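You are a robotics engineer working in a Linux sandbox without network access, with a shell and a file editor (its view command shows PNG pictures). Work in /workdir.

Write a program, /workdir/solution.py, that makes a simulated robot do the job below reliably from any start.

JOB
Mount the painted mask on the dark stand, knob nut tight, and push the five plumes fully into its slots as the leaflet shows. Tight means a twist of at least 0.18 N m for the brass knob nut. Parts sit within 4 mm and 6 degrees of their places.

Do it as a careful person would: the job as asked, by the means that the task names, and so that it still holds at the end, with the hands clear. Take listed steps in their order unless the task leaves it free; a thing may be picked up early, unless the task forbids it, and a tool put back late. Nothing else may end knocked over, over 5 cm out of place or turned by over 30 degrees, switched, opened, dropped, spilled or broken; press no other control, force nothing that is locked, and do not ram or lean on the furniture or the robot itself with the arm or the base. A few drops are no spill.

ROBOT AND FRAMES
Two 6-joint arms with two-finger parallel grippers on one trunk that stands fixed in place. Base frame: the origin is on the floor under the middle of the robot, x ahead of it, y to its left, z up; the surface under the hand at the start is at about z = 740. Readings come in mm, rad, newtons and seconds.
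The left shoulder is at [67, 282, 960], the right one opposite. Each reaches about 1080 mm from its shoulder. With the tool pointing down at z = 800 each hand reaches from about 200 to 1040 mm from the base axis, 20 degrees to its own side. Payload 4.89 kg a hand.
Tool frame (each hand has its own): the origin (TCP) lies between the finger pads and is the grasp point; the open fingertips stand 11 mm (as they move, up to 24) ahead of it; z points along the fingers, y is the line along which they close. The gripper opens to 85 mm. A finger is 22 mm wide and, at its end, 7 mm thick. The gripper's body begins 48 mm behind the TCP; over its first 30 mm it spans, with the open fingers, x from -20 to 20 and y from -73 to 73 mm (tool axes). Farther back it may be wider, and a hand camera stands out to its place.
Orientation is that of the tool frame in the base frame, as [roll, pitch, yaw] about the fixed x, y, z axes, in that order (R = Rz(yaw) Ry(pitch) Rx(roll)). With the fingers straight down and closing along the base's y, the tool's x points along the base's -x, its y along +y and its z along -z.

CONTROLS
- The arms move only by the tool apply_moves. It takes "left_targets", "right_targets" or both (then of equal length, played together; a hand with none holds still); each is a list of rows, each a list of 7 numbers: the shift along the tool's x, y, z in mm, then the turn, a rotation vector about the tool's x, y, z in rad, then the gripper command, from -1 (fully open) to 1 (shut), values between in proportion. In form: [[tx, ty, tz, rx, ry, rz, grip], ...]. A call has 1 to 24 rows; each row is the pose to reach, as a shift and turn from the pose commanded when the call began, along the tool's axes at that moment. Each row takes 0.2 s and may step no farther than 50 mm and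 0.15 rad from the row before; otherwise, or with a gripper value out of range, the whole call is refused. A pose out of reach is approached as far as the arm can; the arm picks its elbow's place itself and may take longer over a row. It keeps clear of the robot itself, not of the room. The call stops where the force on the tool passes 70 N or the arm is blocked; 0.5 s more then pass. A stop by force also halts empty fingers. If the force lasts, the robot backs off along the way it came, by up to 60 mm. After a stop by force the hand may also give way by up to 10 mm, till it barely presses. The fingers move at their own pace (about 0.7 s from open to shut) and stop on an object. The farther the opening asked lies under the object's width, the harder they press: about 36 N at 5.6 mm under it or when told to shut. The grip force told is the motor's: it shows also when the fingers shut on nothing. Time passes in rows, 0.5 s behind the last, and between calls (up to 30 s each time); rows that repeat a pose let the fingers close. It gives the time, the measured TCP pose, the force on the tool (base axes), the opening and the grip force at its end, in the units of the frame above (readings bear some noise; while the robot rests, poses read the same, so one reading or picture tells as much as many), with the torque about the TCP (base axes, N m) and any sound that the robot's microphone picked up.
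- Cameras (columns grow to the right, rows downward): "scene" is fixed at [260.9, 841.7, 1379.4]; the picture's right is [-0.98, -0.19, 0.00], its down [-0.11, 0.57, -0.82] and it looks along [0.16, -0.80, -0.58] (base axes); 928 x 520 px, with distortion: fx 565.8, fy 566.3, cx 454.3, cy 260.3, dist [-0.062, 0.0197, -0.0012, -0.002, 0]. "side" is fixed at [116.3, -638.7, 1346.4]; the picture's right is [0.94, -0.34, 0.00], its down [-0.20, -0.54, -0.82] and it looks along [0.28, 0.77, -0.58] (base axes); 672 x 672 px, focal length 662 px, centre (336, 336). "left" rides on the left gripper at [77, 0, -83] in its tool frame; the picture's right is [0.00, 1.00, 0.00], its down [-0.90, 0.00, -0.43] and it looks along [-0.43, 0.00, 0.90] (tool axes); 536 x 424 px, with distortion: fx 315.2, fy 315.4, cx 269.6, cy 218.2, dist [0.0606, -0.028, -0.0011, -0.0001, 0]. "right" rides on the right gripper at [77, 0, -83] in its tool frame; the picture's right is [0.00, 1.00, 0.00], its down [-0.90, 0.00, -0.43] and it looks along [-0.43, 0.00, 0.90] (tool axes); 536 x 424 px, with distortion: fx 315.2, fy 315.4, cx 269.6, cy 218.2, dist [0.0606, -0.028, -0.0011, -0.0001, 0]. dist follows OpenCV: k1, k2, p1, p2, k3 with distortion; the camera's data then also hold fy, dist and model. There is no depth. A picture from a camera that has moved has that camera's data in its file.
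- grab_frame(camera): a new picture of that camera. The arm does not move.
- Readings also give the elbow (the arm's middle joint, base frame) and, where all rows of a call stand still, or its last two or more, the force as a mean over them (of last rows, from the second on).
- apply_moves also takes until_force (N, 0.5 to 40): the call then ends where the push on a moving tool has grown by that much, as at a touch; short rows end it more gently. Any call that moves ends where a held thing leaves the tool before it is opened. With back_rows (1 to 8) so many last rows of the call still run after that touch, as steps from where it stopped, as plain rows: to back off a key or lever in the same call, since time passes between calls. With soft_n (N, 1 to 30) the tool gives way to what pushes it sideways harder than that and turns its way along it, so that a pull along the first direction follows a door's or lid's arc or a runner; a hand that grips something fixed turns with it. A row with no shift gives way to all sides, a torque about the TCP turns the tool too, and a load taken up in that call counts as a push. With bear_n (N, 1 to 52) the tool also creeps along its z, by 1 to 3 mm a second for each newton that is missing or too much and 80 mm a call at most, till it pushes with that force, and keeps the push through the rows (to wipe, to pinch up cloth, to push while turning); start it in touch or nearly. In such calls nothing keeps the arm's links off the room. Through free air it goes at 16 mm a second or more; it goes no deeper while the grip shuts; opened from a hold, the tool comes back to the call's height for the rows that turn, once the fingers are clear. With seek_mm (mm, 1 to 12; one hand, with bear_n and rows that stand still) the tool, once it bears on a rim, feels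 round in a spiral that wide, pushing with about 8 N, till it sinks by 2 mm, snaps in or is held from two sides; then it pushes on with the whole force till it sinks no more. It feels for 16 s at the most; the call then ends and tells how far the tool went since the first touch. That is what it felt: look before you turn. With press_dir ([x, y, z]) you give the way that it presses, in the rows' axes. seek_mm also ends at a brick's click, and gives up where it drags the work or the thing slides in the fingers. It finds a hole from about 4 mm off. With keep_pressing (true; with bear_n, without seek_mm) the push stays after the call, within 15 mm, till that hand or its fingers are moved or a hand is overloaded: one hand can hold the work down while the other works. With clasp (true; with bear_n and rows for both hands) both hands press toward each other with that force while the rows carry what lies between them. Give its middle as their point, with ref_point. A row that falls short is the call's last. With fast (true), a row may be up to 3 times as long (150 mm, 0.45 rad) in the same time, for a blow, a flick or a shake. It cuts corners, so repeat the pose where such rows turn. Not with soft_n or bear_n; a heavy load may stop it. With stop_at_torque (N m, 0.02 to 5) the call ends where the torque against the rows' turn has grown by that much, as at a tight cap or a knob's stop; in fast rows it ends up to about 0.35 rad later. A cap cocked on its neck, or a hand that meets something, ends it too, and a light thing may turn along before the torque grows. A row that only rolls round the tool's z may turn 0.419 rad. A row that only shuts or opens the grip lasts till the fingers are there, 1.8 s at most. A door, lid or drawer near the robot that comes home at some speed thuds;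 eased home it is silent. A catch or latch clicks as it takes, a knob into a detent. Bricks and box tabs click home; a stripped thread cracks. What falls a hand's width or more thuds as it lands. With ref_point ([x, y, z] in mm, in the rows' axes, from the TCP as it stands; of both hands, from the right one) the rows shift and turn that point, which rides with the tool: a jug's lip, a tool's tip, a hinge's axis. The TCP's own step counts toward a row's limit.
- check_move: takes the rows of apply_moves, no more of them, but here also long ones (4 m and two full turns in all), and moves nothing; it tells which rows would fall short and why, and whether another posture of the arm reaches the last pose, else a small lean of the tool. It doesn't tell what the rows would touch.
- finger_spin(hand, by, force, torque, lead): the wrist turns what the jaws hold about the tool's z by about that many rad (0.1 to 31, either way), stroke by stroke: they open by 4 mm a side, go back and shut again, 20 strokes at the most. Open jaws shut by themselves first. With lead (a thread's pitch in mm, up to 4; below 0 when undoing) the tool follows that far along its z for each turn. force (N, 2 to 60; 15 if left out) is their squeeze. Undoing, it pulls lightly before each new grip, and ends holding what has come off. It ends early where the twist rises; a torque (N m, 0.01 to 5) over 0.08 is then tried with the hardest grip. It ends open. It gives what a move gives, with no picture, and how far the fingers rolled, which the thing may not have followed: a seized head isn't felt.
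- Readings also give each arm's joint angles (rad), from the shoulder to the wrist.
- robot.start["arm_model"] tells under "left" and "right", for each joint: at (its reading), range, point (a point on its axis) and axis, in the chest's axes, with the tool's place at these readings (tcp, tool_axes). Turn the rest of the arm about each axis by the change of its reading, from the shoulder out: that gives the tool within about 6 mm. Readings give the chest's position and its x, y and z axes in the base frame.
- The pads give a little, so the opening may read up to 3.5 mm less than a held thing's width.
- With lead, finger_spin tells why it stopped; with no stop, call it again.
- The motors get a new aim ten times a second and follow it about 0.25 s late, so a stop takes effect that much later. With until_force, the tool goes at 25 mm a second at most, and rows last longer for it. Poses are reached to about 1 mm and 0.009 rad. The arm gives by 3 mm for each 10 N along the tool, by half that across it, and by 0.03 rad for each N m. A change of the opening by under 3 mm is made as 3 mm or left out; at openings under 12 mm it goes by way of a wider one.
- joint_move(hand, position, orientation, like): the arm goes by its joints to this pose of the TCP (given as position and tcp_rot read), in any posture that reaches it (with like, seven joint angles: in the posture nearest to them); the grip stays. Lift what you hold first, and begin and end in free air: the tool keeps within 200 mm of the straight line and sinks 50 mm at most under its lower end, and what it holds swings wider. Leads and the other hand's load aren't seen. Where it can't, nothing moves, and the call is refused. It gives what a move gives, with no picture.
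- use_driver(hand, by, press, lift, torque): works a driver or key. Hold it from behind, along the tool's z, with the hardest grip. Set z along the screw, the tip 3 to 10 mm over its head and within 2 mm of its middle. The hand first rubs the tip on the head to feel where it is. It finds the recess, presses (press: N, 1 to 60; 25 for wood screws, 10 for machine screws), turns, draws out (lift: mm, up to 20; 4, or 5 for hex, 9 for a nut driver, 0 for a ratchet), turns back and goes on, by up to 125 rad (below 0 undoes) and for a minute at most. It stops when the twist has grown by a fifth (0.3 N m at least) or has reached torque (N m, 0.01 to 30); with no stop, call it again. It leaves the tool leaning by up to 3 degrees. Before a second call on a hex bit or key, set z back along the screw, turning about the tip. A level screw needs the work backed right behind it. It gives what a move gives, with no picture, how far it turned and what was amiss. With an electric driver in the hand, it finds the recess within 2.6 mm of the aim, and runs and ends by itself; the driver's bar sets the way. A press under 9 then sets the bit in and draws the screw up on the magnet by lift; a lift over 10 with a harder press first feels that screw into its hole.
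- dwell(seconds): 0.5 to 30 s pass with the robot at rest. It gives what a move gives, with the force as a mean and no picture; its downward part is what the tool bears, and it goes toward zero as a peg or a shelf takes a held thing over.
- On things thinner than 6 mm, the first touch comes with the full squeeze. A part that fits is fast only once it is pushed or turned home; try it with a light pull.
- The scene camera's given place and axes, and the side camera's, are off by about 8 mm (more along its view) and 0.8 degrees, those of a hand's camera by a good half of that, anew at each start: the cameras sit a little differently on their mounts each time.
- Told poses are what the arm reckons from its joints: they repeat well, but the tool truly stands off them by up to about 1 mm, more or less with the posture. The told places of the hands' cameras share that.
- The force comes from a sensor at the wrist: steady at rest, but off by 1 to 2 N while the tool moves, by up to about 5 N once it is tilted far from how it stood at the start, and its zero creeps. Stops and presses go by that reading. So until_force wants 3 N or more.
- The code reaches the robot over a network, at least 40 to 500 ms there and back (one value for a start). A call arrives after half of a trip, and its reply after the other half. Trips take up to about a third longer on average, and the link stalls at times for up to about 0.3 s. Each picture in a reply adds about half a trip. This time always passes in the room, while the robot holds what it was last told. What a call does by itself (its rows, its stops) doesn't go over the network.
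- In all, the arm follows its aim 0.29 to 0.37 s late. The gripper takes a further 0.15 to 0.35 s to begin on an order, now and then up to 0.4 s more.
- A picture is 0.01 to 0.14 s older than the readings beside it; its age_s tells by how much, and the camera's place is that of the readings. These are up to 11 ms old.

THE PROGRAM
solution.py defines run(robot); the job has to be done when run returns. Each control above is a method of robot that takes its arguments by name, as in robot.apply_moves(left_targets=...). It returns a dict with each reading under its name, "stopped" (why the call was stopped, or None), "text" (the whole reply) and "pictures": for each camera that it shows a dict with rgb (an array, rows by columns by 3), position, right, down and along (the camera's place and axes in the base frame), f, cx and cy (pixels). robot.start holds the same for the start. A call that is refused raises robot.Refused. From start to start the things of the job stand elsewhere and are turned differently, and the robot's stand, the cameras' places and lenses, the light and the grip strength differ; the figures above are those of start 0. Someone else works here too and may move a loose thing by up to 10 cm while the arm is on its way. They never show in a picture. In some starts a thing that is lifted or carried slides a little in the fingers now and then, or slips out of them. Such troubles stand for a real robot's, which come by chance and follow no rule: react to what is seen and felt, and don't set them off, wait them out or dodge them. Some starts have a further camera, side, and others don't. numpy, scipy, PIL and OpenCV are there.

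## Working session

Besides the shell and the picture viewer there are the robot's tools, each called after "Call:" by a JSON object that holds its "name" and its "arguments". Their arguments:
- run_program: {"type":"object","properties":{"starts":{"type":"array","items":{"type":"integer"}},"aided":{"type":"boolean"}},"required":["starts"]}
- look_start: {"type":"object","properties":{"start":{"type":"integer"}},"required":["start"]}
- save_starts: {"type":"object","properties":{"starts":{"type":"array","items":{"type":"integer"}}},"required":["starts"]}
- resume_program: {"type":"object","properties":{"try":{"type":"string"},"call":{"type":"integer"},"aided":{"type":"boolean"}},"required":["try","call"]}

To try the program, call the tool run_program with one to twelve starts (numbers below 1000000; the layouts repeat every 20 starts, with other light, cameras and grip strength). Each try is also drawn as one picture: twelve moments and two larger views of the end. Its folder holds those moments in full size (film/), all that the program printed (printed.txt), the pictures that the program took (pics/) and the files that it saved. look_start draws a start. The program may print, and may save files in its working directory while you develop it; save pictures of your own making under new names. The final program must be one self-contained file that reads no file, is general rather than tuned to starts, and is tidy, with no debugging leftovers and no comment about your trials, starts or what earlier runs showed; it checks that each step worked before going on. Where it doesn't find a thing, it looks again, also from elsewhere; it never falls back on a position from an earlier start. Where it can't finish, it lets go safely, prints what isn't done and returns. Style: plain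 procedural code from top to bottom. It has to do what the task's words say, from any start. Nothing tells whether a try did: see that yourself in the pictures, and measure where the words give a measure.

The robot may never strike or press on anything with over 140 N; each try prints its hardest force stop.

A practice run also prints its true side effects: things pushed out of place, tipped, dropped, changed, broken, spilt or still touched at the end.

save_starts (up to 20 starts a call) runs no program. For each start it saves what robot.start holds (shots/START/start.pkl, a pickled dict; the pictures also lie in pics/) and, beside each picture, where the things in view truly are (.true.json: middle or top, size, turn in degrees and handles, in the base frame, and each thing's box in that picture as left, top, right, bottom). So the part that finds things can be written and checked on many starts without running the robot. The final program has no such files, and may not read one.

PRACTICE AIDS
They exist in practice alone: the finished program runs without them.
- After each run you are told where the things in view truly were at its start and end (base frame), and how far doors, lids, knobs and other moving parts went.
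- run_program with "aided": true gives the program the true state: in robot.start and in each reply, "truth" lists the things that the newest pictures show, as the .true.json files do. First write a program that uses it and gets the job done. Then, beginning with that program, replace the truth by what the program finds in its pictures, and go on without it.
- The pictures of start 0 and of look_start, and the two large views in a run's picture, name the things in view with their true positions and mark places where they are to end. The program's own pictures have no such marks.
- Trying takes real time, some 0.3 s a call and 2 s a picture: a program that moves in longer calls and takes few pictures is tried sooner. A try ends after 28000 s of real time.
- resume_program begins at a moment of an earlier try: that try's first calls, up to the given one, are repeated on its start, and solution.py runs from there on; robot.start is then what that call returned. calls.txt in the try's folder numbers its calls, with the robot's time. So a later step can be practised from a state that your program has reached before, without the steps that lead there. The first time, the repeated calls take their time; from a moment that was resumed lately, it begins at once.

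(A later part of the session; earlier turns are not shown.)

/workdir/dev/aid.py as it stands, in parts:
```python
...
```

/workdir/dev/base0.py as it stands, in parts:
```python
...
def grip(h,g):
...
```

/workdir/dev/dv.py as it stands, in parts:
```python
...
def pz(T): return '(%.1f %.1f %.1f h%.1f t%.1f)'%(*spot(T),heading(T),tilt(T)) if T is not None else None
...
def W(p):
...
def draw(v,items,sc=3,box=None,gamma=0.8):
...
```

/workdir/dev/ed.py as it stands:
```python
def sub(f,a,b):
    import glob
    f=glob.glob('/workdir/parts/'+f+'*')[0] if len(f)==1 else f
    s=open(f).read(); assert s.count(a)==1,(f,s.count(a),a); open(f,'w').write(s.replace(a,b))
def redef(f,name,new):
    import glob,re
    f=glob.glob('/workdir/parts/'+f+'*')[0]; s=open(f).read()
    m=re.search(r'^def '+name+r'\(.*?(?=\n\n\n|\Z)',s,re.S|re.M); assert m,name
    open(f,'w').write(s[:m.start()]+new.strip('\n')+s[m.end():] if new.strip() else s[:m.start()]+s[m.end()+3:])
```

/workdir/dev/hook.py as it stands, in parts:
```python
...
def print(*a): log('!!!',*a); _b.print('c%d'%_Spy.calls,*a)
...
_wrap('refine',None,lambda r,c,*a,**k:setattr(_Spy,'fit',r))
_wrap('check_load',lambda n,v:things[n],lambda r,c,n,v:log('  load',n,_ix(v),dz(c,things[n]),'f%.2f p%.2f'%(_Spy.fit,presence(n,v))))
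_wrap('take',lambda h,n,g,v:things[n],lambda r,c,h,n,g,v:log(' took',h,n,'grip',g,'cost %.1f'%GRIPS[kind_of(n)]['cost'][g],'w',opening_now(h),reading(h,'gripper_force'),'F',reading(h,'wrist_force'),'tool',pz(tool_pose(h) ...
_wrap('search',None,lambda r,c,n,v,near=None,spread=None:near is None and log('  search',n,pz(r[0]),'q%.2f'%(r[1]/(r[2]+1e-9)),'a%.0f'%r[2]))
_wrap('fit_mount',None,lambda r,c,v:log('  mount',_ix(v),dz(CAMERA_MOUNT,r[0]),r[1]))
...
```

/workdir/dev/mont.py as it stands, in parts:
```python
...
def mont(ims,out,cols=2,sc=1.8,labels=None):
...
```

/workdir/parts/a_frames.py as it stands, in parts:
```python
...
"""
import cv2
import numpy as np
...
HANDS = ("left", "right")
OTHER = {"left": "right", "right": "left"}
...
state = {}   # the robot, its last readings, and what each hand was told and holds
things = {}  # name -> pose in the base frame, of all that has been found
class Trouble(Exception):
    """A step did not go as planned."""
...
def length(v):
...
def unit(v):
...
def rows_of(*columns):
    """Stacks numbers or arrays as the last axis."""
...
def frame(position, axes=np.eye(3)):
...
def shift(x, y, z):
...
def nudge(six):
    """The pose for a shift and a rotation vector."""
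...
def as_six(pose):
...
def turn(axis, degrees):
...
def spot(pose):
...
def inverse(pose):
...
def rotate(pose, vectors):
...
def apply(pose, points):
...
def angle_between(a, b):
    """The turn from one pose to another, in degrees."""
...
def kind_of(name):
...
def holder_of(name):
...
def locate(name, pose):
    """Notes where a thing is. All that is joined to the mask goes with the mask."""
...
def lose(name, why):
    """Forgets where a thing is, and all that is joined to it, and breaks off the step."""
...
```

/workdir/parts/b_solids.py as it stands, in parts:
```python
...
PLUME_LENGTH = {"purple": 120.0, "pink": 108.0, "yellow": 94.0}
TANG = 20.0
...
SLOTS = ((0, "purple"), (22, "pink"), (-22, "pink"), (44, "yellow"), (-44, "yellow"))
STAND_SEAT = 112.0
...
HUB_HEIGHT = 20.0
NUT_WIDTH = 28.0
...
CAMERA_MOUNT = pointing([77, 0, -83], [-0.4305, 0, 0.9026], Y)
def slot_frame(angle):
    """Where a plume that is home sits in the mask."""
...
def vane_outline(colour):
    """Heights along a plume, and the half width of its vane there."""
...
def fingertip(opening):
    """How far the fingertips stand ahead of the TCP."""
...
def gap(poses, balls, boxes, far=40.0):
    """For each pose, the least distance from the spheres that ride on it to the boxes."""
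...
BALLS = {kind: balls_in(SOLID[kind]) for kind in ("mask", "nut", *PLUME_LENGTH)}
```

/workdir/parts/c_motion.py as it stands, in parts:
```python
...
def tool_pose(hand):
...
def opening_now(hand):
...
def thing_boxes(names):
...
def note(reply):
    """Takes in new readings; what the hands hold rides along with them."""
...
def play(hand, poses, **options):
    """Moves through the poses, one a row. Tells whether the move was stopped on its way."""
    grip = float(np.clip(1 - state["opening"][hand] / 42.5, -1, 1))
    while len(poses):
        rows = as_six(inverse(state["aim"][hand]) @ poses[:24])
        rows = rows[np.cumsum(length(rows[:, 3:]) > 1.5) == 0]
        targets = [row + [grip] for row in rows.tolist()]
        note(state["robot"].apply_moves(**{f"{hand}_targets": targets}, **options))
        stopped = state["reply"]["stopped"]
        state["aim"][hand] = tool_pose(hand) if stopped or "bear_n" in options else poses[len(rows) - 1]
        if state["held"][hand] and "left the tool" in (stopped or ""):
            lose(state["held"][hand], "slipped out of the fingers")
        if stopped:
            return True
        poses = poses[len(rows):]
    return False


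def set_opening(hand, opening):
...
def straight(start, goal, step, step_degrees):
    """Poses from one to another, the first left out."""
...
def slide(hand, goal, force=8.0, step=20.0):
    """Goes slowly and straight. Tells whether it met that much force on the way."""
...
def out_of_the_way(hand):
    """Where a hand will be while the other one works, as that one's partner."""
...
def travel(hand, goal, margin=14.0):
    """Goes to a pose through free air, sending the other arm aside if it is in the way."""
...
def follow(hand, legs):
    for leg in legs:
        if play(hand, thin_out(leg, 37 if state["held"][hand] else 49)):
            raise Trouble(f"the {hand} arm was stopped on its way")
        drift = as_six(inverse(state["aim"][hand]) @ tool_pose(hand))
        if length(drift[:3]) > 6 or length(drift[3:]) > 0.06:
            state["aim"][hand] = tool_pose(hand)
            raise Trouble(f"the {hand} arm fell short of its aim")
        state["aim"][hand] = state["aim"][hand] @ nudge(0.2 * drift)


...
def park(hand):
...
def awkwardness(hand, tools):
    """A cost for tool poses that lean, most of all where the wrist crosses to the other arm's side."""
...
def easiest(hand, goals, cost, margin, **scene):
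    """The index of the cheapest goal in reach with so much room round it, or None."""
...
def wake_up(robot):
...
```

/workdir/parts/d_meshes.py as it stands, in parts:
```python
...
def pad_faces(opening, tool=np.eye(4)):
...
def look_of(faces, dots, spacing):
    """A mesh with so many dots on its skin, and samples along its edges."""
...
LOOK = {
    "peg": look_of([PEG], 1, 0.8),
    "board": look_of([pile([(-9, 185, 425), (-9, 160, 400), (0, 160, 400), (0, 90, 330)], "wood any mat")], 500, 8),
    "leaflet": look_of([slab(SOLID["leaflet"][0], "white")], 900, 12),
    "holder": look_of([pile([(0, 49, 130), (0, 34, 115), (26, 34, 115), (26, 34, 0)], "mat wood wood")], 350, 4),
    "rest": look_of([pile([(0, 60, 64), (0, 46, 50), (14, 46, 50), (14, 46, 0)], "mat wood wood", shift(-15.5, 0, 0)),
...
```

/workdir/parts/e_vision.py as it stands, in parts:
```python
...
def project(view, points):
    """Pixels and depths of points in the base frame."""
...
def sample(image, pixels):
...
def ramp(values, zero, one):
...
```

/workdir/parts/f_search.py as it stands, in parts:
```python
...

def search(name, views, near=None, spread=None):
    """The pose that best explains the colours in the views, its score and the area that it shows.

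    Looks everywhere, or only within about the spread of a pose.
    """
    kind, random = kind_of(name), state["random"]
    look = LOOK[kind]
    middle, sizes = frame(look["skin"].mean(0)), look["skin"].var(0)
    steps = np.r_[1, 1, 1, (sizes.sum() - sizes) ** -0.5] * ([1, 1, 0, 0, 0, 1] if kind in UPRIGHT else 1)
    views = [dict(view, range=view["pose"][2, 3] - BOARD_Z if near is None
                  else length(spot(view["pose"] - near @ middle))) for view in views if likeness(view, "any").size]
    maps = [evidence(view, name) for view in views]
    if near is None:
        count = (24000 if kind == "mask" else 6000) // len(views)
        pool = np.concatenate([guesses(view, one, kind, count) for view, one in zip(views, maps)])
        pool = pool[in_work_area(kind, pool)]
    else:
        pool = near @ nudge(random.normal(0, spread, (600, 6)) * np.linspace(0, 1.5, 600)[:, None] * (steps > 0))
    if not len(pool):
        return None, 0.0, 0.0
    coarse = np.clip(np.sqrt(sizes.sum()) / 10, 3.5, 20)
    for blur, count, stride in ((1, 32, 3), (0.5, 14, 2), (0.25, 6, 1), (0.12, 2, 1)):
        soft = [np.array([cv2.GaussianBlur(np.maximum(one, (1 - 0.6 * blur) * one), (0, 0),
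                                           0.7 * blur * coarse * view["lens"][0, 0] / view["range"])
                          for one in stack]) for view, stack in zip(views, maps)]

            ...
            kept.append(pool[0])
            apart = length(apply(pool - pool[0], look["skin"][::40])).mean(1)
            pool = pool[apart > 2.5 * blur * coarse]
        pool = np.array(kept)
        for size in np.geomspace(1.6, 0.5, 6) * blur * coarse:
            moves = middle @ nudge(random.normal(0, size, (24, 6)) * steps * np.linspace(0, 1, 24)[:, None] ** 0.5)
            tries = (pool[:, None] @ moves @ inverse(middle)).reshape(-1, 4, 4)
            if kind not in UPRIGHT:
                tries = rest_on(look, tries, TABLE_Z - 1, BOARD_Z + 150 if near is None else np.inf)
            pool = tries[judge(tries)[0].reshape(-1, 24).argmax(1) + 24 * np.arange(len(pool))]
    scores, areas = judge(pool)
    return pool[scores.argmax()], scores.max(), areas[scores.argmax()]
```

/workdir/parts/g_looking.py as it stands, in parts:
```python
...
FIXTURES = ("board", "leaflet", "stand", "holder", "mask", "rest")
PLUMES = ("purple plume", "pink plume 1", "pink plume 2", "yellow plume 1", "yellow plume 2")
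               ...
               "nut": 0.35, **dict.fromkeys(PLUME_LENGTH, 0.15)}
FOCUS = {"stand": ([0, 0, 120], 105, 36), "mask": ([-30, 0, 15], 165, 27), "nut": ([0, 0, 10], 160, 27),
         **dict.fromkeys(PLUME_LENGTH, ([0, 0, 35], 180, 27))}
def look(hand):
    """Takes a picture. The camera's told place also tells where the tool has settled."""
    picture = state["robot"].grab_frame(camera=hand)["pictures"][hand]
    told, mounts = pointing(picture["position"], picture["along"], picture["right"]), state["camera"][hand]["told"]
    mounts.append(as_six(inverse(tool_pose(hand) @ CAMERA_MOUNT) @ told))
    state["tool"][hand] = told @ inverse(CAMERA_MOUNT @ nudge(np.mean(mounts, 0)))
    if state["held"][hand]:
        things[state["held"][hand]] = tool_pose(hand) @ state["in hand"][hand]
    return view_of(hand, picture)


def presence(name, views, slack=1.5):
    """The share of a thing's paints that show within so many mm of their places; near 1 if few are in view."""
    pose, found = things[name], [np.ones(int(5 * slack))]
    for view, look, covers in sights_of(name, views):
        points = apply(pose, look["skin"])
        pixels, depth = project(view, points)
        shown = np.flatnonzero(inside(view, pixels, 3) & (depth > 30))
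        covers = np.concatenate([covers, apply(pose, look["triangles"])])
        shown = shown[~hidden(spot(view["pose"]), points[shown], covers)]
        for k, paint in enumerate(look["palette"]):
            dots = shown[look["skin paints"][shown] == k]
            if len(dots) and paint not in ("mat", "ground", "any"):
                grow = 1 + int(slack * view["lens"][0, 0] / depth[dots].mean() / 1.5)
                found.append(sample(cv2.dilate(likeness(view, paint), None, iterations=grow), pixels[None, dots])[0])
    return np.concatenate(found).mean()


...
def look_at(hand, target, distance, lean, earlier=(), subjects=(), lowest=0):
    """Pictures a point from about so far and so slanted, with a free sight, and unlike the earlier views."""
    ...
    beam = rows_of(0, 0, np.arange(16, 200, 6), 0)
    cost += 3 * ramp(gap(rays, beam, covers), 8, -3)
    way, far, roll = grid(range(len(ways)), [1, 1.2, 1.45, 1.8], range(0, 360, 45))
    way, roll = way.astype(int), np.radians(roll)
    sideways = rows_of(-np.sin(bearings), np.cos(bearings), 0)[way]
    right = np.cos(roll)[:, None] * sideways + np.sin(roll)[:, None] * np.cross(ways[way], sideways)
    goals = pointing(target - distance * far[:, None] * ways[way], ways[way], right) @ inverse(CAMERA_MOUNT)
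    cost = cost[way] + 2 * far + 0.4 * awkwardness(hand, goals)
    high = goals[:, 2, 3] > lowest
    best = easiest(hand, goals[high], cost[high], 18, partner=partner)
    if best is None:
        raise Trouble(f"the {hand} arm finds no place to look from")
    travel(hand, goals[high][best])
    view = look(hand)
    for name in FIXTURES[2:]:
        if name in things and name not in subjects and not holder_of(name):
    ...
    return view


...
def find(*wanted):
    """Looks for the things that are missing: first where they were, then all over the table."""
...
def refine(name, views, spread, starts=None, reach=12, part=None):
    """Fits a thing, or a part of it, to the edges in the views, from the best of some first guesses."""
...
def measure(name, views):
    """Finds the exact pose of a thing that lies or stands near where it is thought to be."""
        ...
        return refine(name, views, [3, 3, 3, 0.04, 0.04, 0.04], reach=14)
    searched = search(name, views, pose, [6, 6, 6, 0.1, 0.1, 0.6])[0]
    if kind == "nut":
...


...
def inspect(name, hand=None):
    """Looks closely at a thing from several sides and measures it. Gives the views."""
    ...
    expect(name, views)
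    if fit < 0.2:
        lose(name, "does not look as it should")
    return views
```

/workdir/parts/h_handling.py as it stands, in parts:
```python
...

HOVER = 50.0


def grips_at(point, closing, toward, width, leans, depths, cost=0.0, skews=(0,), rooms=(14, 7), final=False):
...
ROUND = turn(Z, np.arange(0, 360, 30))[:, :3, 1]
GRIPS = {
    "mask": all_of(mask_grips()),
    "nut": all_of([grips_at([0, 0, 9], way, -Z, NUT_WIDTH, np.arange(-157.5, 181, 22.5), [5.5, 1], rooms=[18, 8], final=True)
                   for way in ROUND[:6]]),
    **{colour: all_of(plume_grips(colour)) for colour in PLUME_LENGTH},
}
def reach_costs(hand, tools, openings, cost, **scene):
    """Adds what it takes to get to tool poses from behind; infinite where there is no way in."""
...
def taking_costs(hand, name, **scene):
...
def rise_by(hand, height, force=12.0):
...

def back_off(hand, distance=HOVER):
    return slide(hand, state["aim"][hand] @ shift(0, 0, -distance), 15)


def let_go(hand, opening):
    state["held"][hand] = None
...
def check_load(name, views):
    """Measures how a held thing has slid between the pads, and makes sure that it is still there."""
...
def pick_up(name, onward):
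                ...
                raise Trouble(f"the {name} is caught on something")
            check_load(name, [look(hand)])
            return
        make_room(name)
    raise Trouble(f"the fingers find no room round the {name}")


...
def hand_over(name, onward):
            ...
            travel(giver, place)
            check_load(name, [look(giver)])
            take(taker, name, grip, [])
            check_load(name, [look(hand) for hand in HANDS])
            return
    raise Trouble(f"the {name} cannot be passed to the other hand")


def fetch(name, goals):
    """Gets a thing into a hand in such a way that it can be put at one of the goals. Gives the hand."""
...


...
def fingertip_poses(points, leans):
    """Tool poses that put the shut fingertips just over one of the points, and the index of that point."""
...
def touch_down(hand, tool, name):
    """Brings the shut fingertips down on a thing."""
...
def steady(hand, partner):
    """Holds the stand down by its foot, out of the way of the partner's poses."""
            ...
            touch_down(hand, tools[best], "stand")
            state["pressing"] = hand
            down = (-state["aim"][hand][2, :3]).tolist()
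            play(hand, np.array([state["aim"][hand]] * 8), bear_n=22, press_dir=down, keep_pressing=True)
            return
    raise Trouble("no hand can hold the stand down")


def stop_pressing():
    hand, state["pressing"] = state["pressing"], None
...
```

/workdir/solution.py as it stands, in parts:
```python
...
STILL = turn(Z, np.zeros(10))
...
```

View /workdir/dev/v.png

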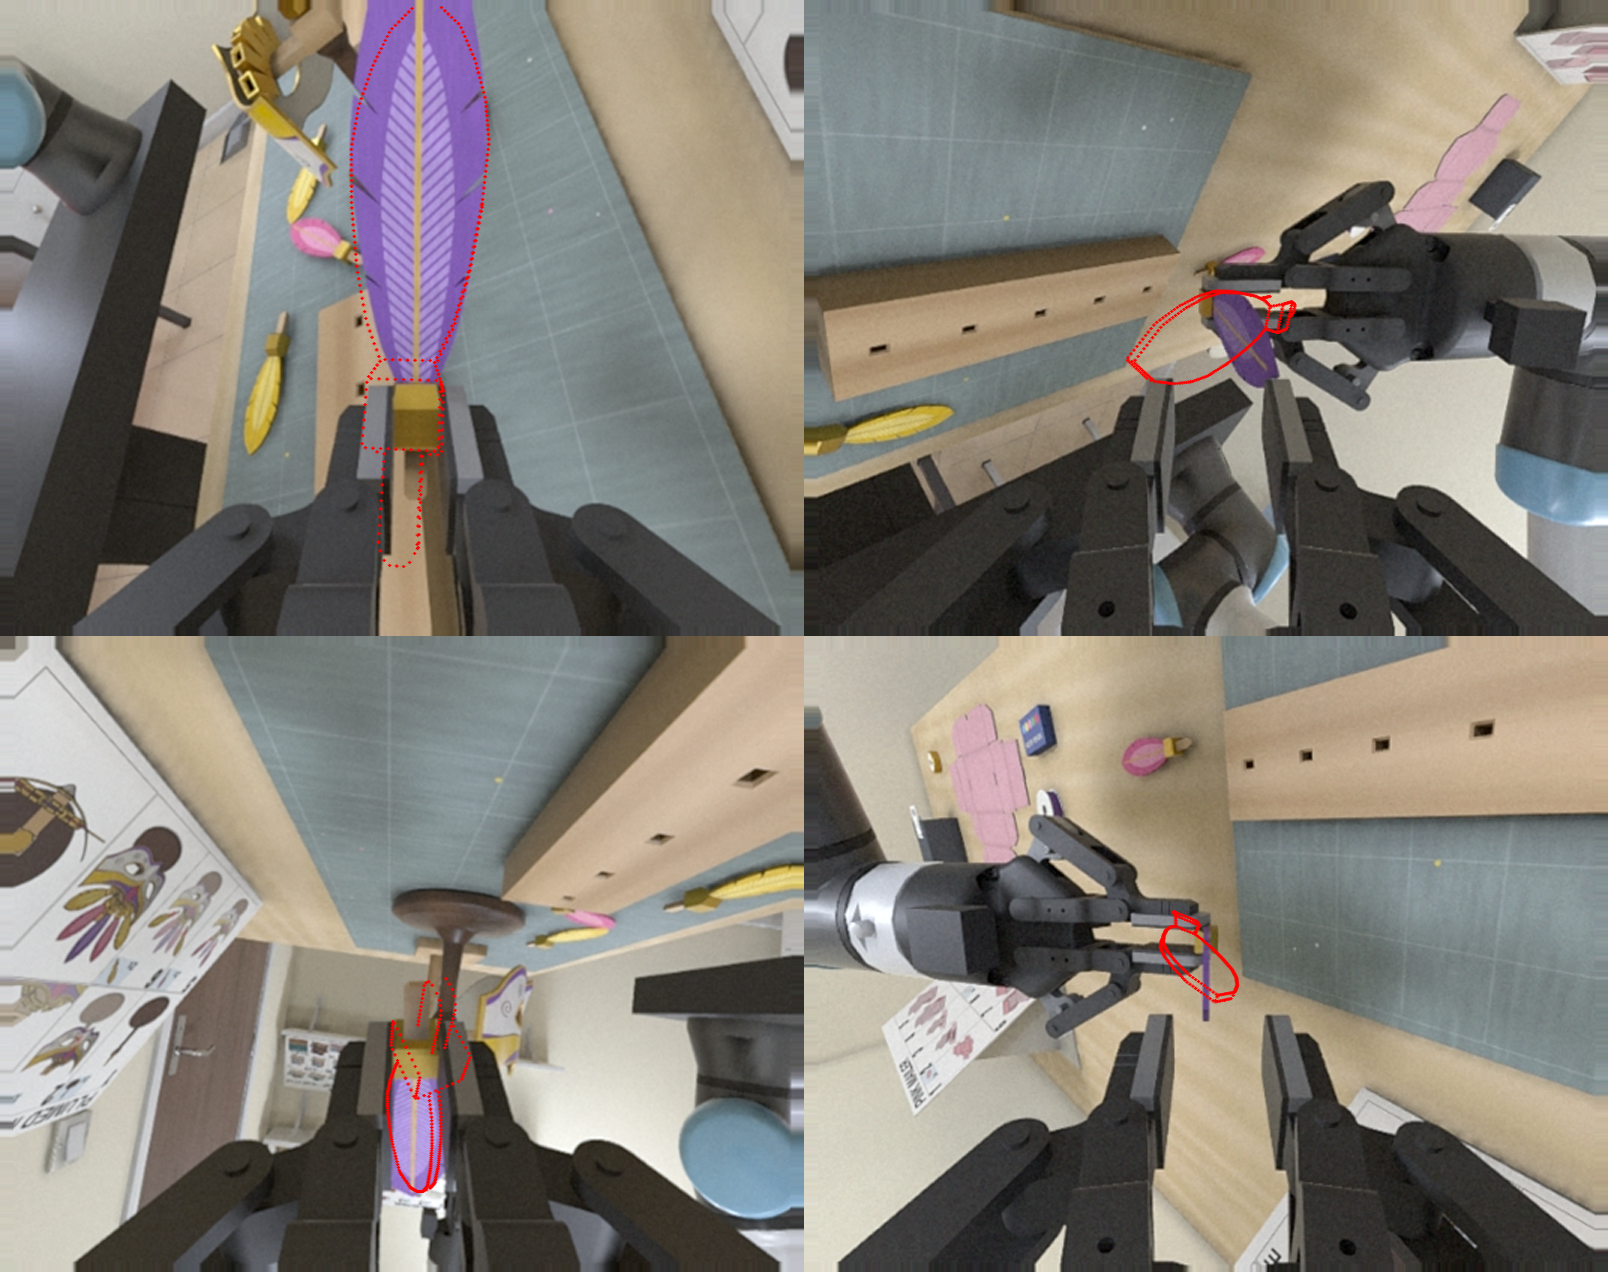

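```bash
cd /workdir && python3 - <<'E'
exec(open('dev/ed.py').read())
# --- motion
sub('c','''        if state["held"][hand] and "left the tool" in (stopped or ""):
            lose(state["held"][hand], "slipped out of the fingers")
''','''        if state["held"][hand] and ("left the tool" in (stopped or "") or opening_now(hand) < 0.5):
            lose(state["held"][hand], "slipped out of the fingers")
''')
sub('c','if length(drift[:3]) > 6 or','if length(drift[:3]) > 9 or')
# --- looking
sub('g','''    state["tool"][hand] = told @ inverse(CAMERA_MOUNT @ nudge(np.mean(mounts, 0)))''','''    state["aim"][hand] = state["tool"][hand] = told @ inverse(CAMERA_MOUNT @ nudge(np.mean(mounts, 0)))''')
redef('g','expect','''
def expect(name, views, slack=2.5):
    """Makes sure that each view shows a thing where it is thought to be."""
    if min(presence(name, [view], slack) for view in views) < (0.55 if name in FIXTURES else 0.7):
        if holder_of(name):
            raise Trouble(f"the {name} does not lie in the fingers as it should")
        lose(name, "is not where it was")
''')
sub('g','def presence(name, views, slack=1.5):','def presence(name, views, slack=2.5):')
sub('g','''    high = goals[:, 2, 3] > lowest
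    best = easiest(hand, goals[high], cost[high], 18, partner=partner)
    if best is None:
        raise Trouble(f"the {hand} arm finds no place to look from")
    travel(hand, goals[high][best])
''','''    high = goals[:, 2, 3] > lowest
    best = easiest(hand, goals[high], cost[high], 18, opening=85, partner=partner)
    if best is None:
        raise Trouble(f"the {hand} arm finds no place to look from")
    travel(hand, goals[high][best])
    set_opening(hand, 85)
''')
sub('g','''    searched = search(name, views, pose, [6, 6, 6, 0.1, 0.1, 0.6])[0]''','''    searched = search(name, views, pose)[0]''')
sub('f','def search(name, views, near=None, spread=None):','def search(name, views, near=None):')
sub('f','Looks everywhere, or only within about the spread of a pose.','Looks everywhere, or only near a pose.')
sub('f','random.normal(0, spread, (600, 6)) * np.linspace(0, 1.5, 600)[:, None] * (steps > 0))','random.normal(0, [9, 9, 9, 0.15, 0.15, 0.9], (600, 6)) * np.linspace(0, 1, 600)[:, None])')
sub('f','BOARD_Z + 150 if near is None else np.inf)','BOARD_Z + 150)')
# --- handling
redef('h','back_off','''
def back_off(hand, distance=HOVER):
    play(hand, straight(state["aim"][hand], state["aim"][hand] @ shift(0, 0, -distance), 9, 5))
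    state["aim"][hand] = tool_pose(hand)
''')
redef('h','check_load','')
redef('h','take','''
def measure_load(name, views):
    """Measures how a held thing has slid and turned between the pads."""
    hand = holder_of(name)
    closing = abs(state["in hand"][hand][1, :3])
    spread = np.r_[3.5 - 2 * closing, 0.02 + 0.08 * closing] * ([1, 1, 1, 1, 1, 0.05] if name == "nut" else 1)
    pads = tool_pose(hand) @ shift(0, 0, 15)
    turned = pads @ turn(Y, np.arange(-4, 5) * 11) @ inverse(pads) @ things[name]
    if refine(name, views, spread, reach=14) < GOOD_FIT[kind_of(name)]:
        refine(name, views, 1.5 * spread, [things[name], *turned], 20)
    expect(name, views)


def take(hand, name, grip, earlier):
    """Closes a hand on a thing, after a last look at it from just before the grip."""
    way, giver = {key: values[grip] for key, values in GRIPS[kind_of(name)].items()}, holder_of(name)
    goal = things[name] @ way["pose"]
    set_opening(hand, min(way["opening"], state["opening"][hand]))
    for _ in range(3):
        travel(hand, goal @ shift(0, 0, -HOVER))
        if giver:
            measure_load(name, [look(one) for one in HANDS])
        else:
            view = look(hand)
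            refine(name, earlier + [view], [1.2, 1.2, 1.2, 0.015, 0.015, 0.015], reach=8)
            expect(name, [view])
        planned, goal = goal, things[name] @ way["pose"]
        if length(spot(goal - planned)) < 6 and angle_between(goal, planned) < 5:
            break
    set_opening(hand, way["opening"])
    if slide(hand, goal, 6) and length(spot(tool_pose(hand) - goal)) > 2:
        back_off(hand)
        raise Trouble(f"the fingers met something on their way to the {name}")
    set_opening(hand, 0)
    if opening_now(hand) < 0.5 or abs(opening_now(hand) + 1 - way["width"]) > 4:
        set_opening(hand, way["opening"])
        back_off(hand)
        raise Trouble(f"the fingers did not close on the {name} as planned")
    if giver:
        let_go(giver, opening_now(giver) + 18)
    state["held"][hand], state["in hand"][hand], state["grip"][hand] = name, inverse(way["settled"]), grip
    if giver:
        back_off(giver)
''')
sub('h','''            check_load(name, [look(hand)])
            return
        make_room''','''            return
        make_room''')
sub('h','''            check_load(name, [look(giver)])
            take(taker, name, grip, [])
            check_load(name, [look(hand) for hand in HANDS])
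''','''            take(taker, name, grip, [])
''')
redef('h','make_room','''
def can_be_taken(name, ignore=()):
    return any(np.isfinite(taking_costs(hand, name, ignore=ignore).min()) for hand in HANDS)


def drag_shifts(name):
    """Level shifts that bring a lying thing to where it has more room, the best first."""
    pose, balls = shift(0, 0, 2) @ things[name], BALLS[kind_of(name)]
    others = [other for other in things if other not in (name, "board")]
    steps = np.concatenate([far * ROUND for far in (25, 45, 70)])
    on_the_way = [gap(frame(share * steps) @ pose, balls, thing_boxes(FIXTURES)) for share in (0, 0.2, 0.5, 1)]
    x = spot(inverse(things["board"]) @ frame(steps) @ pose @ frame(balls[:, :3].mean(0)))[:, 0]
    cost = length(steps) / 8 - gap(frame(steps) @ pose, balls, thing_boxes(others), 20.0) + 40 * ramp(abs(x), 110, 160)
    free = np.min(on_the_way, 0) > np.minimum(on_the_way[0], 0) - 1
    return steps[free][np.argsort((cost + 4 * state["setbacks"] * state["random"].random(len(cost)))[free])]


def top_points(name):
    """Points on top of a lying thing where a fingertip can press on it."""
    skin = apply(things[name], LOOK[kind_of(name)]["skin"])
    points = apply(things[name], rows_of(0, 0, [7, 35, 55, 72] if name in PLUMES else [10]))
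    points[:, 2] = np.where(cdist(points[:, :2], skin[:, :2]) < 10, skin[:, 2], 0).max(1)
    return points


def make_room(name):
    """Drags a thing that the fingers cannot get round, or the plume that is in their way, to a freer place."""
    near = [other for other in PLUMES if other in things and other not in (name, *state["joined"])
            and gap(things[name][None], BALLS[kind_of(name)], thing_boxes([other]))[0] < 25]
    for dragged in [other for other in near if can_be_taken(name, [other])] + [name]:
        if dragged != name:
            inspect(dragged)
        start, (tools, index) = things[dragged], fingertip_poses(top_points(dragged), [0, 20, 40])
        costs = {hand: reach_costs(hand, tools, 0 * index, index / 4, ignore=[dragged]) for hand in HANDS}
        hand = min(HANDS, key=lambda hand: costs[hand].min())
        tools = tools[np.argsort(costs[hand])[:min(40, np.isfinite(costs[hand]).sum())]]
        for step in drag_shifts(dragged)[:12] if len(tools) else []:
            things[dragged] = frame(step) @ start
            ends = reach_costs(hand, frame(step) @ tools, np.zeros(len(tools)), 0, ignore=[dragged])
            helps = np.isfinite(ends.min()) and can_be_taken(name)
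            things[dragged] = start
            if helps:
                touch_down(hand, tools[np.isfinite(ends).argmax()], dragged)
                bear_down(hand, frame(np.clip(np.arange(-3, 17) / 15, 0, 1)[:, None] * step), 5)
                stop_pressing()
                state["last seen"][dragged] = spot(things.pop(dragged)) + step
                find(dragged)
                return
    raise Trouble(f"the fingers find no room round the {name}")
''')
sub('h','''def can_be_taken(''','''def bear_down(hand, shifts, force, **options):
    """Presses straight down through the shifts. The arm gives twice as much along the tool as across it."""
    state["pressing"] = hand
    down = unit(-state["aim"][hand][2, :3] * [1, 1, 2])
    play(hand, shifts @ state["aim"][hand], bear_n=force, press_dir=down.tolist(), **options)


def stop_pressing():
    hand, state["pressing"] = state["pressing"], None
    if hand:
        clear = shift(0, 0, 8) @ state["aim"][hand] @ shift(0, 0, -4)
        play(hand, straight(state["aim"][hand], clear, 4, 5))
        back_off(hand)


def can_be_taken(''')
s=open('parts/h_handling.py').read(); s=s[:s.rindex('def stop_pressing')]; open('parts/h_handling.py','w').write(s)
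sub('h','''            state["pressing"] = hand
            down = (-state["aim"][hand][2, :3]).tolist()
            play(hand, np.array([state["aim"][hand]] * 8), bear_n=22, press_dir=down, keep_pressing=True)
''','''            bear_down(hand, STILL, 20, keep_pressing=True)
''')
sub('h','HOVER = 50.0\n','HOVER = 50.0\nSTILL = turn(Z, np.zeros(8))\n')
sub('h','''def fetch(''','''def set_down(hand):
    """Lays what a hand holds on a free spot of the board."""
    name, random = state["held"][hand], state["random"]
    balls = BALLS[kind_of(name)]
    turns = turn(Z, random.uniform(0, 360, 600)) @ turn(Y, random.uniform(115, 180, 600)) @ turn(Z, random.uniform(0, 360, 600))
    load = apply(turns @ state["in hand"][hand], balls[:, :3])
    lowest = (load[..., 2] - balls[:, 3]).min(1)
    spots = apply(things["board"], random.uniform([-50, -300, 30], [90, 300, 30], (600, 3)))
    tools = frame(spots - rows_of(*load.mean(1).T[:2], lowest)) @ turns
    best = easiest(hand, tools, awkwardness(hand, tools) + (load[..., 2].mean(1) - lowest) / 10, 20,
                   partner=out_of_the_way(OTHER[hand]))
    if best is None:
        raise Trouble(f"there is no place to lay the {name} down")
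    travel(hand, tools[best])
    rise_by(hand, -50, 4)
    let_go(hand, opening_now(hand) + 16)
    state["last seen"][name] = spot(things.pop(name))
    back_off(hand, 70)


def fetch(''')
sub('g','FOCUS = {','GOOD_FIT = {"stand": 0.25, "mask": 0.26, "nut": 0.27, **dict.fromkeys(PLUME_LENGTH, 0.36)}\nFOCUS = {')
sub('g','    if fit < 0.2:\n','    if fit < GOOD_FIT[kind_of(name)] * (1 - state["setbacks"] / 12):\n')
E
cat > parts/i_steps.py <<'E'
# ---------------------------------------------------------------- putting a held thing in its place

def offset(name, goal):
    """Where a thing is, as seen from its goal."""
    return spot(inverse(goal) @ things[name])


def carry_to(name, pose, force):
    """Moves a held thing straight to a pose. Tells whether it met that much force."""
    hand = holder_of(name)
    return slide(hand, pose @ inverse(state["in hand"][hand]), force)


def side_views(hand, target, subjects):
    first = look_at(hand, target, 150, 62, [], subjects)
    return [first, look_at(hand, target, 150, 62, [first], subjects)]


def line_up(name, base, homes, height):
    """Brings a thing so high over one of its homes on the base, as the other hand's camera sees both."""
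    hand = fetch(name, things[base] @ homes)
    tools = things[base] @ homes @ inverse(state["in hand"][hand])
    costs = reach_costs(hand, tools, np.full(len(tools), opening_now(hand)), 0, ignore=[name])
    if not np.isfinite(costs.min()):
        raise Trouble(f"the {hand} hand cannot bring the {name} to its place")
    home = homes[costs.argmin()]
    over = things[base] @ home @ shift(0, 0, height)
    travel(hand, over @ shift(0, 0, height + 15) @ inverse(state["in hand"][hand]))
    view = look(hand)
    expect(base, [view], 5)
    if presence(name, [view], 5) < 0.75:
        measure_load(name, side_views(OTHER[hand], spot(things[name]), [name]))
    if carry_to(name, over, 6):
        rise_by(hand, 40)
        raise Trouble(f"the {name} met something over its place")
    views = side_views(OTHER[hand], spot(over @ shift(0, 0, -12)), [name, base])
    measure(base, views)
    expect(base, views)
    measure_load(name, views)
    state["aim"][hand] = tool_pose(hand)
    carry_to(name, things[base] @ home @ shift(0, 0, height - 4), 6)
    return hand, things[base] @ home


def press(name, goal, force, turns, **options):
    """Pushes a held thing along its goal's axis with a force, while it goes through small turns."""
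    hand = holder_of(name)
    aim = state["aim"][hand] = tool_pose(hand)
    pivot = frame(spot(things[name]), goal[:3, :3])
    along = rotate(inverse(aim), -goal[:3, 2])
    play(hand, pivot @ turns @ inverse(pivot) @ aim, bear_n=force, press_dir=along.tolist(), **options)


def pull_out(name, goal, height, why):
    carry_to(name, frame(height * goal[:3, 2]) @ things[name], 40)
    raise Trouble(f"the {name} {why}")


def join(name, place):
    state["joined"][name] = place
    locate("mask", things["mask"])


# ---------------------------------------------------------------- the steps of the leaflet

NUT_SEAT = shift(0, 0, HUB_HEIGHT)
TIGHT = 0.3
WIGGLE = turn(Z, 6 * np.sin(np.linspace(0, 2 * np.pi, 20)))


def mask_seat(like):
    """Of the four ways that the mask fits the square peg, the one nearest to a pose."""
    seats = things["stand"] @ shift(0, 0, STAND_SEAT) @ turn(Z, np.arange(4) * 90)
    return seats[angle_between(seats, like).argmin()]


def mask_is_seated():
    seat = mask_seat(things["mask"])
    return length(offset("mask", seat)) < 3.5 and angle_between(things["mask"], seat) < 8


def mount_mask():
    if not holder_of("mask"):
        inspect("stand")
    hand, seat = line_up("mask", "stand", inverse(things["stand"]) @ mask_seat(things["board"])[None], 44)
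    carry_to("mask", seat @ shift(0, 0, -5), 10)
    if offset("mask", seat)[2] > 1.8:
        press("mask", seat, 12, WIGGLE)
    if offset("mask", seat)[2] > 1.8:
        pull_out("mask", seat, 60, "does not go down the peg")
    let_go(hand, 48)
    back_off(hand)
    inspect("mask", hand)
    if not mask_is_seated():
        raise Trouble("the mask does not sit on the stand")
    join("stand", inverse(things["mask"]) @ things["stand"])


def spin_nut(hand, seat):
    """Turns the nut down its thread till it is tight. Tells whether it got so."""
    height = offset("nut", seat)[2]
    state["held"][hand] = None
    for _ in range(7):
        note(state["robot"].finger_spin(hand=hand, by=30, force=15, torque=TIGHT, lead=1))
        state["opening"][hand], state["aim"][hand] = opening_now(hand), tool_pose(hand)
        why = state["reply"]["stopped"] or ""
        twist = re.search(r"about ([\d.]+) N m", why)
        if "rose to the torque" in why or twist and float(twist[1]) > 0.8 * TIGHT:
            return True
        height = max(height - state["reply"]["fingers rolled"] / (2 * np.pi), 0)
        centred = spot(seat @ shift(0, 0, height + 3.5 + fingertip(NUT_WIDTH)))
        slide(hand, frame(centred, state["aim"][hand][:3, :3]))
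    return False


def screw_nut_on():
    seat = things["mask"] @ NUT_SEAT
    find("nut")
    if holder_of("nut") or length(offset("nut", seat)) > 14:
        hand, seat = line_up("nut", "mask", NUT_SEAT @ turn(Z, np.arange(0, 360, 30)), 24)
        carry_to("nut", seat, 4)
        if offset("nut", seat)[2] > 9.5:
            press("nut", seat, 8, STILL, seek_mm=3)
        if offset("nut", seat)[2] > 9.5:
            pull_out("nut", seat, 30, "does not go onto the stud")
    steady(OTHER[hand], tool_pose(hand) @ turn(Z, np.arange(0, 360, 60)))
    tight = spin_nut(hand, seat)
    back_off(hand)
    stop_pressing()
    join("nut", NUT_SEAT)


def push_plume_in(angle, colour):
    loose = [name for name in PLUMES if kind_of(name) == colour and name not in state["joined"]]
    find(*loose)
    name = min(loose, key=lambda name: (not holder_of(name), -angle * things[name][1, 3]))
    hand, home = line_up(name, "mask", slot_frame(angle) @ turn(Z, np.array([0, 180])), TANG + 12)
    steady(OTHER[hand], [tool_pose(hand), home @ inverse(state["in hand"][hand])])
    carry_to(name, home @ shift(0, 0, -2), 8)
    press(name, home, 20, STILL)
    if offset(name, home)[2] > 1.5:
        pull_out(name, home, 40, "does not go into its slot")
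    let_go(hand, 26)
    back_off(hand, 75)
    stop_pressing()
    join(name, slot_frame(angle))


def carry_out(step, *details):
    """Tries a step again and again, with a fresh look after each trouble. Tells whether it got done."""
    for state["setbacks"] in range(6):
        try:
            if state["setbacks"]:
                stop_pressing()
                for hand in HANDS:
                    park(hand)
            find()
            step(*details)
            return True
        except Trouble as trouble:
            print(f"Trouble: {trouble}.")
    return False


def run(robot):
    wake_up(robot)
    for step in [(mount_mask,), (screw_nut_on,)] + [(push_plume_in, *slot) for slot in SLOTS]:
        if not carry_out(*step):
            return
    for hand in HANDS:
        park(hand)
E
sed -i 's/^import cv2$/import re\n\nimport cv2/' parts/a_frames.py
sed -i "s/_wrap('check_load'/_wrap('measure_load'/; s/near=None,spread=None:near/near=None:near/" dev/hook.py
cat > dev/t24.py <<'E'
from dv import *
L=load('011_12'); n='purple plume'; ims=[]
for a,b in ((49,50),(73,74)):
    va=W(L[a]); vb=W(L[b]); nom=tool_pose('right')@inverse(GRIPS['purple']['settled'][state['grip']['right']])
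    for st in (nom,things[n],nom@turn(X,-25)):
        locate(n,st); measure_load(n,[va,vb]); print(as_six(inverse(nom)@things[n])*[1,1,1,57,57,57],refine(n,[va,vb],[.1,.1,.1,.001,.001,.001],reach=3))
E
export OMP_NUM_THREADS=1 OPENBLAS_NUM_THREADS=1; python3 dev/t24.py
```

```text
Traceback (most recent call last):
  File "/workdir/dev/t24.py", line 6, in <module>
    locate(n,st); measure_load(n,[va,vb]); print(as_six(inverse(nom)@things[n])*[1,1,1,57,57,57],refine(n,[va,vb],[.1,.1,.1,.001,.001,.001],reach=3))
                  ~~~~~~~~~~~~^^^^^^^^^^^
  File "/workdir/parts/h_handling.py", line 109, in measure_load
    expect(name, views)
    ~~~~~~^^^^^^^^^^^^^
  File "/workdir/parts/g_looking.py", line 44, in expect
    raise Trouble(f"the {name} does not lie in the fingers as it should")
dv.Trouble: the purple plume does not lie in the fingers as it should
```

```bash
cd /workdir && cat > dev/t24.py <<'E'
from dv import *
L=load('011_12'); n='purple plume'; ims=[]
for a,b in ((49,50),(73,74)):
    va=W(L[a]); vb=W(L[b]); nom=tool_pose('right')@inverse(GRIPS['purple']['settled'][state['grip']['right']])
    for st in (nom@turn(X,-25),things[n],nom):
        locate(n,st)
        try: measure_load(n,[va,vb])
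        except Trouble as e: print(e)
        print(as_six(inverse(nom)@things[n])*[1,1,1,57,57,57],refine(n,[va,vb],[.1,.1,.1,.001,.001,.001],reach=3),[presence(n,[v]) for v in (va,vb)])
    ims+=[draw(v,[(n,things[n],(0,0,255))],sc,(spot(things[n]@shift(0,0,35)),(240/sc,330/sc))) for v,sc in ((va,1.7),(vb,5))]
mont(ims,'dev/v.png',4,.9)
E
export OMP_NUM_THREADS=1 OPENBLAS_NUM_THREADS=1; python3 dev/t24.py
```

```text
the purple plume does not lie in the fingers as it should
[-0.25  2.3   2.42 13.59 -0.24  1.85] 0.3454917292717356 [np.float64(0.9858156028368794), np.float64(0.6668576352985193)]
the purple plume does not lie in the fingers as it should
[-0.45  1.82  2.06 12.99 -0.36  4.2 ] 0.3465793110494587 [np.float64(0.9860439805307432), np.float64(0.6210284303041532)]
the purple plume does not lie in the fingers as it should
[-0.39  2.08  2.28 13.36 -0.2   2.46] 0.34553717242721793 [np.float64(0.9859154929577465), np.float64(0.6524462832719193)]
[ 0.14 -0.57 -3.02  0.52  0.68 -0.36] 0.43570725425843165 [np.float64(1.0), np.float64(1.0)]
[ 0.13 -0.64 -3.27  0.47  0.49 -0.36] 0.4336294888742402 [np.float64(1.0), np.float64(1.0)]
[ 0.13 -0.74 -3.48  0.4   0.39 -0.23] 0.43084214814938204 [np.float64(1.0), np.float64(1.0)]
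```

View /workdir/dev/v.png

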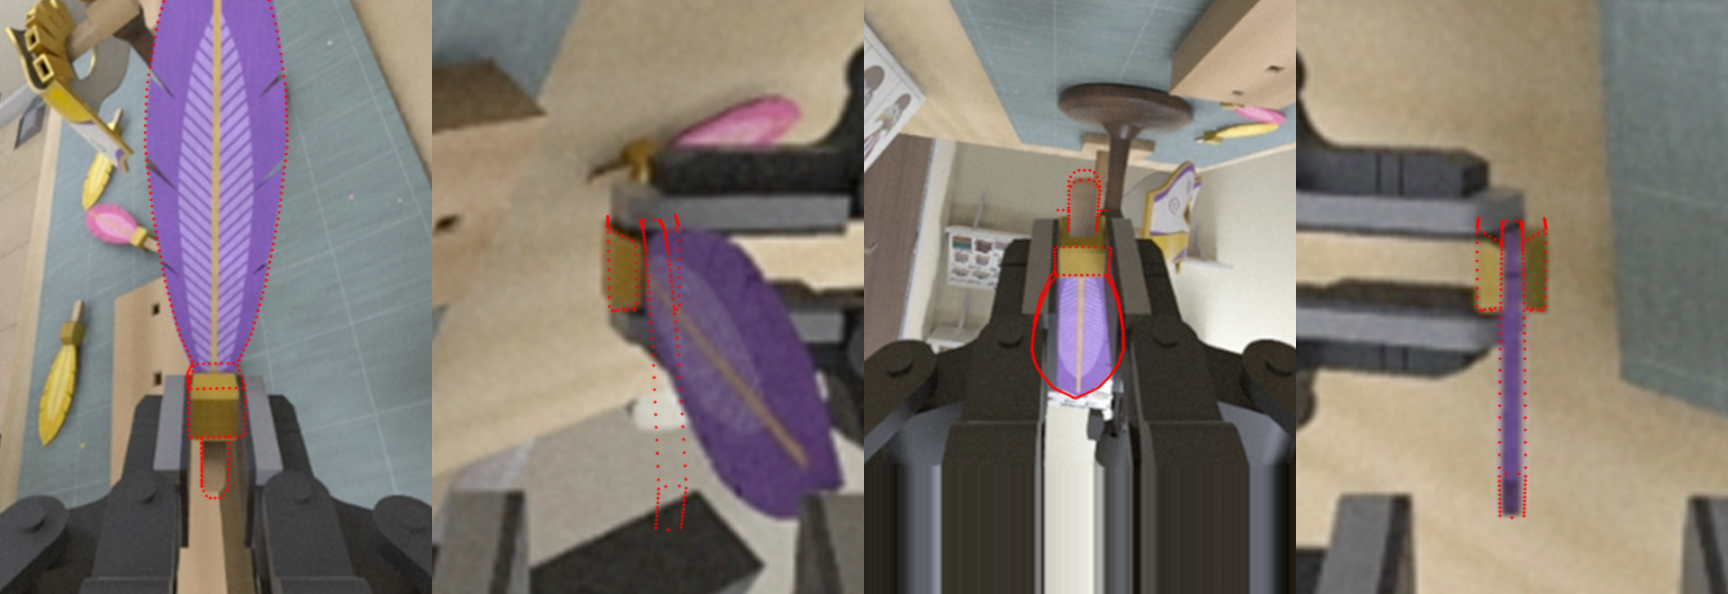

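```bash
cd /workdir && cat > dev/t24.py <<'E'
from dv import *
L=load('011_12'); n='purple plume'; ims=[]
for a in (48,49,50,51,52,53,54,55,56,60,63):
    v=W(L[a]); nom=tool_pose('right')@inverse(GRIPS['purple']['settled'][375]); state['held']['right']=n; locate(n,nom)
    f=refine(n,[v],[.3,1.5,1.5,.1,.01,.01],nom@shift(0,0,6)@turn(X,np.arange(-30,41,7))@shift(0,0,-6),14)
    print(a,L[a]['cam'],L[a]['read']['time'],as_six(inverse(nom)@things[n])*[1,1,1,57,57,57],round(f,2),'gravity',-nom[2,:3],L[a]['read']['right_width'],L[a]['read']['right_gripper_force'])
E
export OMP_NUM_THREADS=1 OPENBLAS_NUM_THREADS=1; python3 dev/t24.py
```

```text
48 right 584.0 [-0.03 -2.09 -0.03  5.33 -0.17  0.1 ] 0.42 gravity [ 0.01 -1.    0.04] 12.8 21.5
49 right 591.6 [-0.11 -1.56  0.13 10.12 -0.04  0.13] 0.42 gravity [-0.55 -0.49 -0.68] 12.8 20.6
50 left 607.5 [ 0.21  1.46 -0.36  3.95  0.33  0.22] 0.37 gravity [-0.55 -0.49 -0.68] 12.8 20.3
51 right 626.0 [-0.18 -1.58 -0.15 12.11  0.02  0.15] 0.41 gravity [ 0.26 -0.87 -0.42] 12.8 20.3
52 right 628.8 [-0.04 -1.64 -0.06 11.83 -0.1   0.11] 0.41 gravity [-0.18 -0.95 -0.25] 12.8 20.5
53 right 634.3 [-0.06 -1.39  0.93 13.8  -0.09  0.1 ] 0.45 gravity [-0.32 -0.94 -0.09] 12.8 21.0
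54 right 638.4 [-0.03 -1.02  1.31 13.61 -0.11  0.1 ] 0.43 gravity [-0.24 -0.95 -0.19] 12.8 20.7
55 right 649.4 [-0.32  2.11  2.37 18.1   0.12  0.2 ] 0.4 gravity [ 0.19 -0.95 -0.25] 12.8 20.2
56 right 653.0 [ 0.02 -1.38 -0.04 18.21 -0.06  0.06] 0.38 gravity [-0.26 -0.87 -0.42] 12.8 20.6
60 right 672.0 [-0.07 -1.01  0.22 18.84 -0.08  0.11] 0.36 gravity [ 0.18 -0.95 -0.25] 12.8 21.0
63 right 682.7 [-0.03 -0.16  1.84 20.8  -0.11  0.1 ] 0.41 gravity [-0.24 -0.95 -0.18] 12.8 20.4
```

```bash
cd /workdir && cat > dev/t25.py <<'E'
from dv import *
C=pickle.load(open('dev/cal_pad.pkl','rb'))
L=load('011_12'); D=load(12)
for h in HANDS: print(h,as_six(inverse(CAMERA_MOUNT)@C[12,h]['mount'])*[1,1,1,57,57,57],C[12,h]['gain'],L[20]['snap'][0]['camera'][h]['gain'],np.mean(L[60]['snap'][0]['camera'][h]['told'],0)*[1,1,1,57,57,57],np.std(L[60]['snap'][0]['camera'][h]['told'],0)*[1,1,1,57,57,57])
ims=[]
for a in (49,73):
    v=W(L[a]); print(v['opening']); lk=look_of(pad_faces(v['opening']),1,.8)
    ims.append(draw(v,[(lk,tool_pose('right'),(0,255,0))],7,(spot(tool_pose('right')@shift(0,0,15)),(50,55))))
mont(ims,'dev/v.png',2,1)
E
export OMP_NUM_THREADS=1 OPENBLAS_NUM_THREADS=1; python3 dev/t25.py
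```

```text
left [ -2.61   0.78 -10.91  -0.04  -0.13  -0.37] [1.08 1.08 1.08] [1.12 1.12 1.12] [ 1.25  0.23  3.28  0.01 -0.03  0.01] [0.23 0.2  0.18 0.04 0.05 0.03]
right [-3.11 -0.4  -1.68 -0.1   0.08  0.02] [1.12 1.15 1.22] [1.01 1.03 1.1 ] [-0.72 -0.01  0.56 -0.    0.    0.01] [0.16 0.2  0.17 0.04 0.05 0.05]
12.8
12.8
```

View /workdir/dev/v.png

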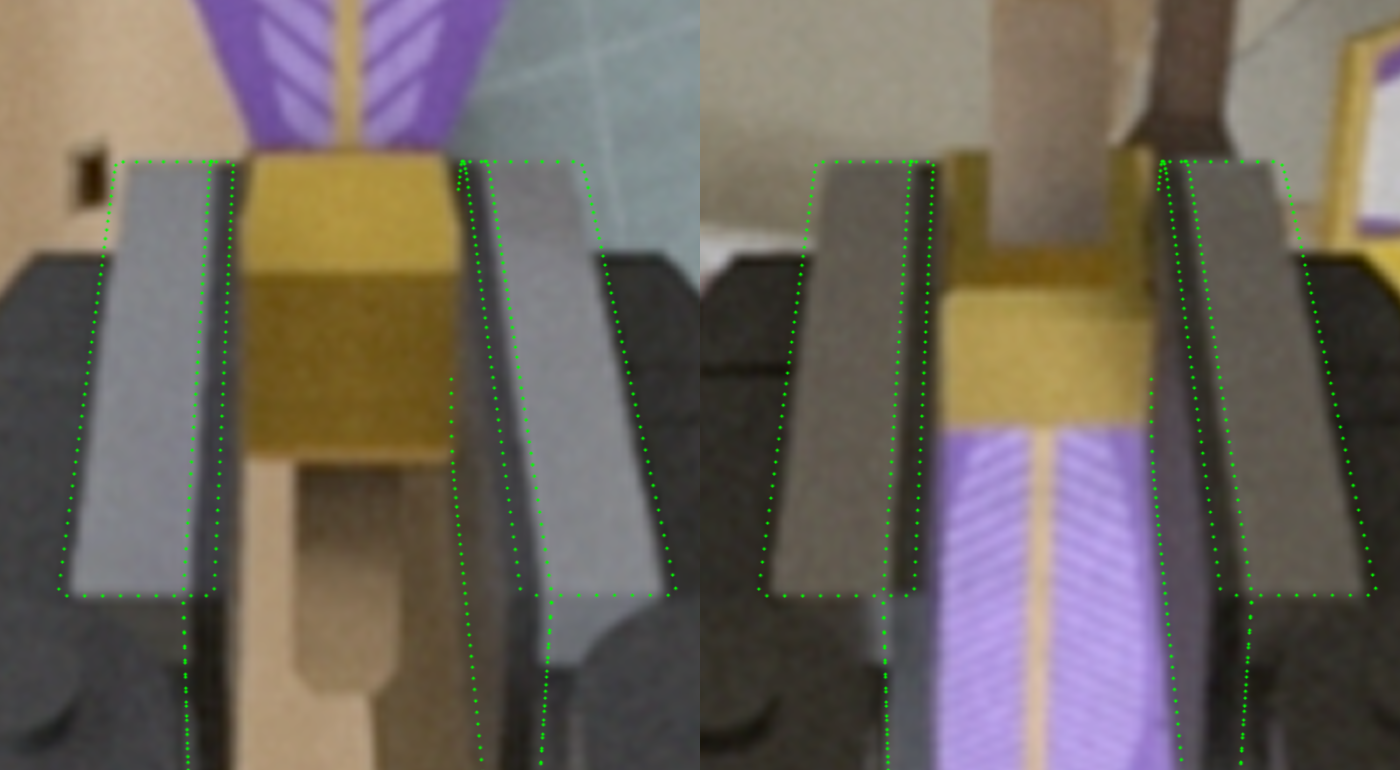

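```bash
cd /workdir && cat > dev/t25.py <<'E'
from dv import *
L=load('011_12'); n='purple plume'; ims=[]
x,z=np.meshgrid(np.arange(-20,20,.125),np.arange(125,-24,-.125))
def rect(v,P,y):
    im=np.clip(sample(v['image'],project(v,apply(P,rows_of(x,y,z)))[0])[:,:,::-1]*1.1,0,255).astype(np.uint8).copy()
    zz,h=vane_outline('purple')
    for s in (1,-1):
        for q in np.arange(18,120,1.5): cv2.circle(im,(int((20+s*np.interp(q,zz,h))*8),int((125-q)*8)),1,(0,0,255),-1)
    im[40::80,::6]=0; im[::6,::40]=0
    return cv2.rotate(im,cv2.ROTATE_90_CLOCKWISE)
W(L[48]); 
vs=[W(L[i]) for i in (45,46,47)]; refine(n,vs[2:],[1,.1,1,.001,.01,.001],reach=5); P=things[n]; print(pz(P)); ims.append(rect(vs[2],P,1))
v=W(L[48]); ims.append(rect(v,things[n],1)); print(pz(things[n]))
vs=[W(L[i]) for i in (75,76)]; refine(n,vs,[1,1,2,.01,.01,.01],reach=8); ims.append(rect(vs[1],things[n],-1))
mont(ims,'dev/v.png',1,1)
E
export OMP_NUM_THREADS=1 OPENBLAS_NUM_THREADS=1; python3 dev/t25.py
```

```text
(393.5 86.1 755.8 h-147.7 t93.0)
(393.0 86.1 800.3 h-147.9 t92.5)
```

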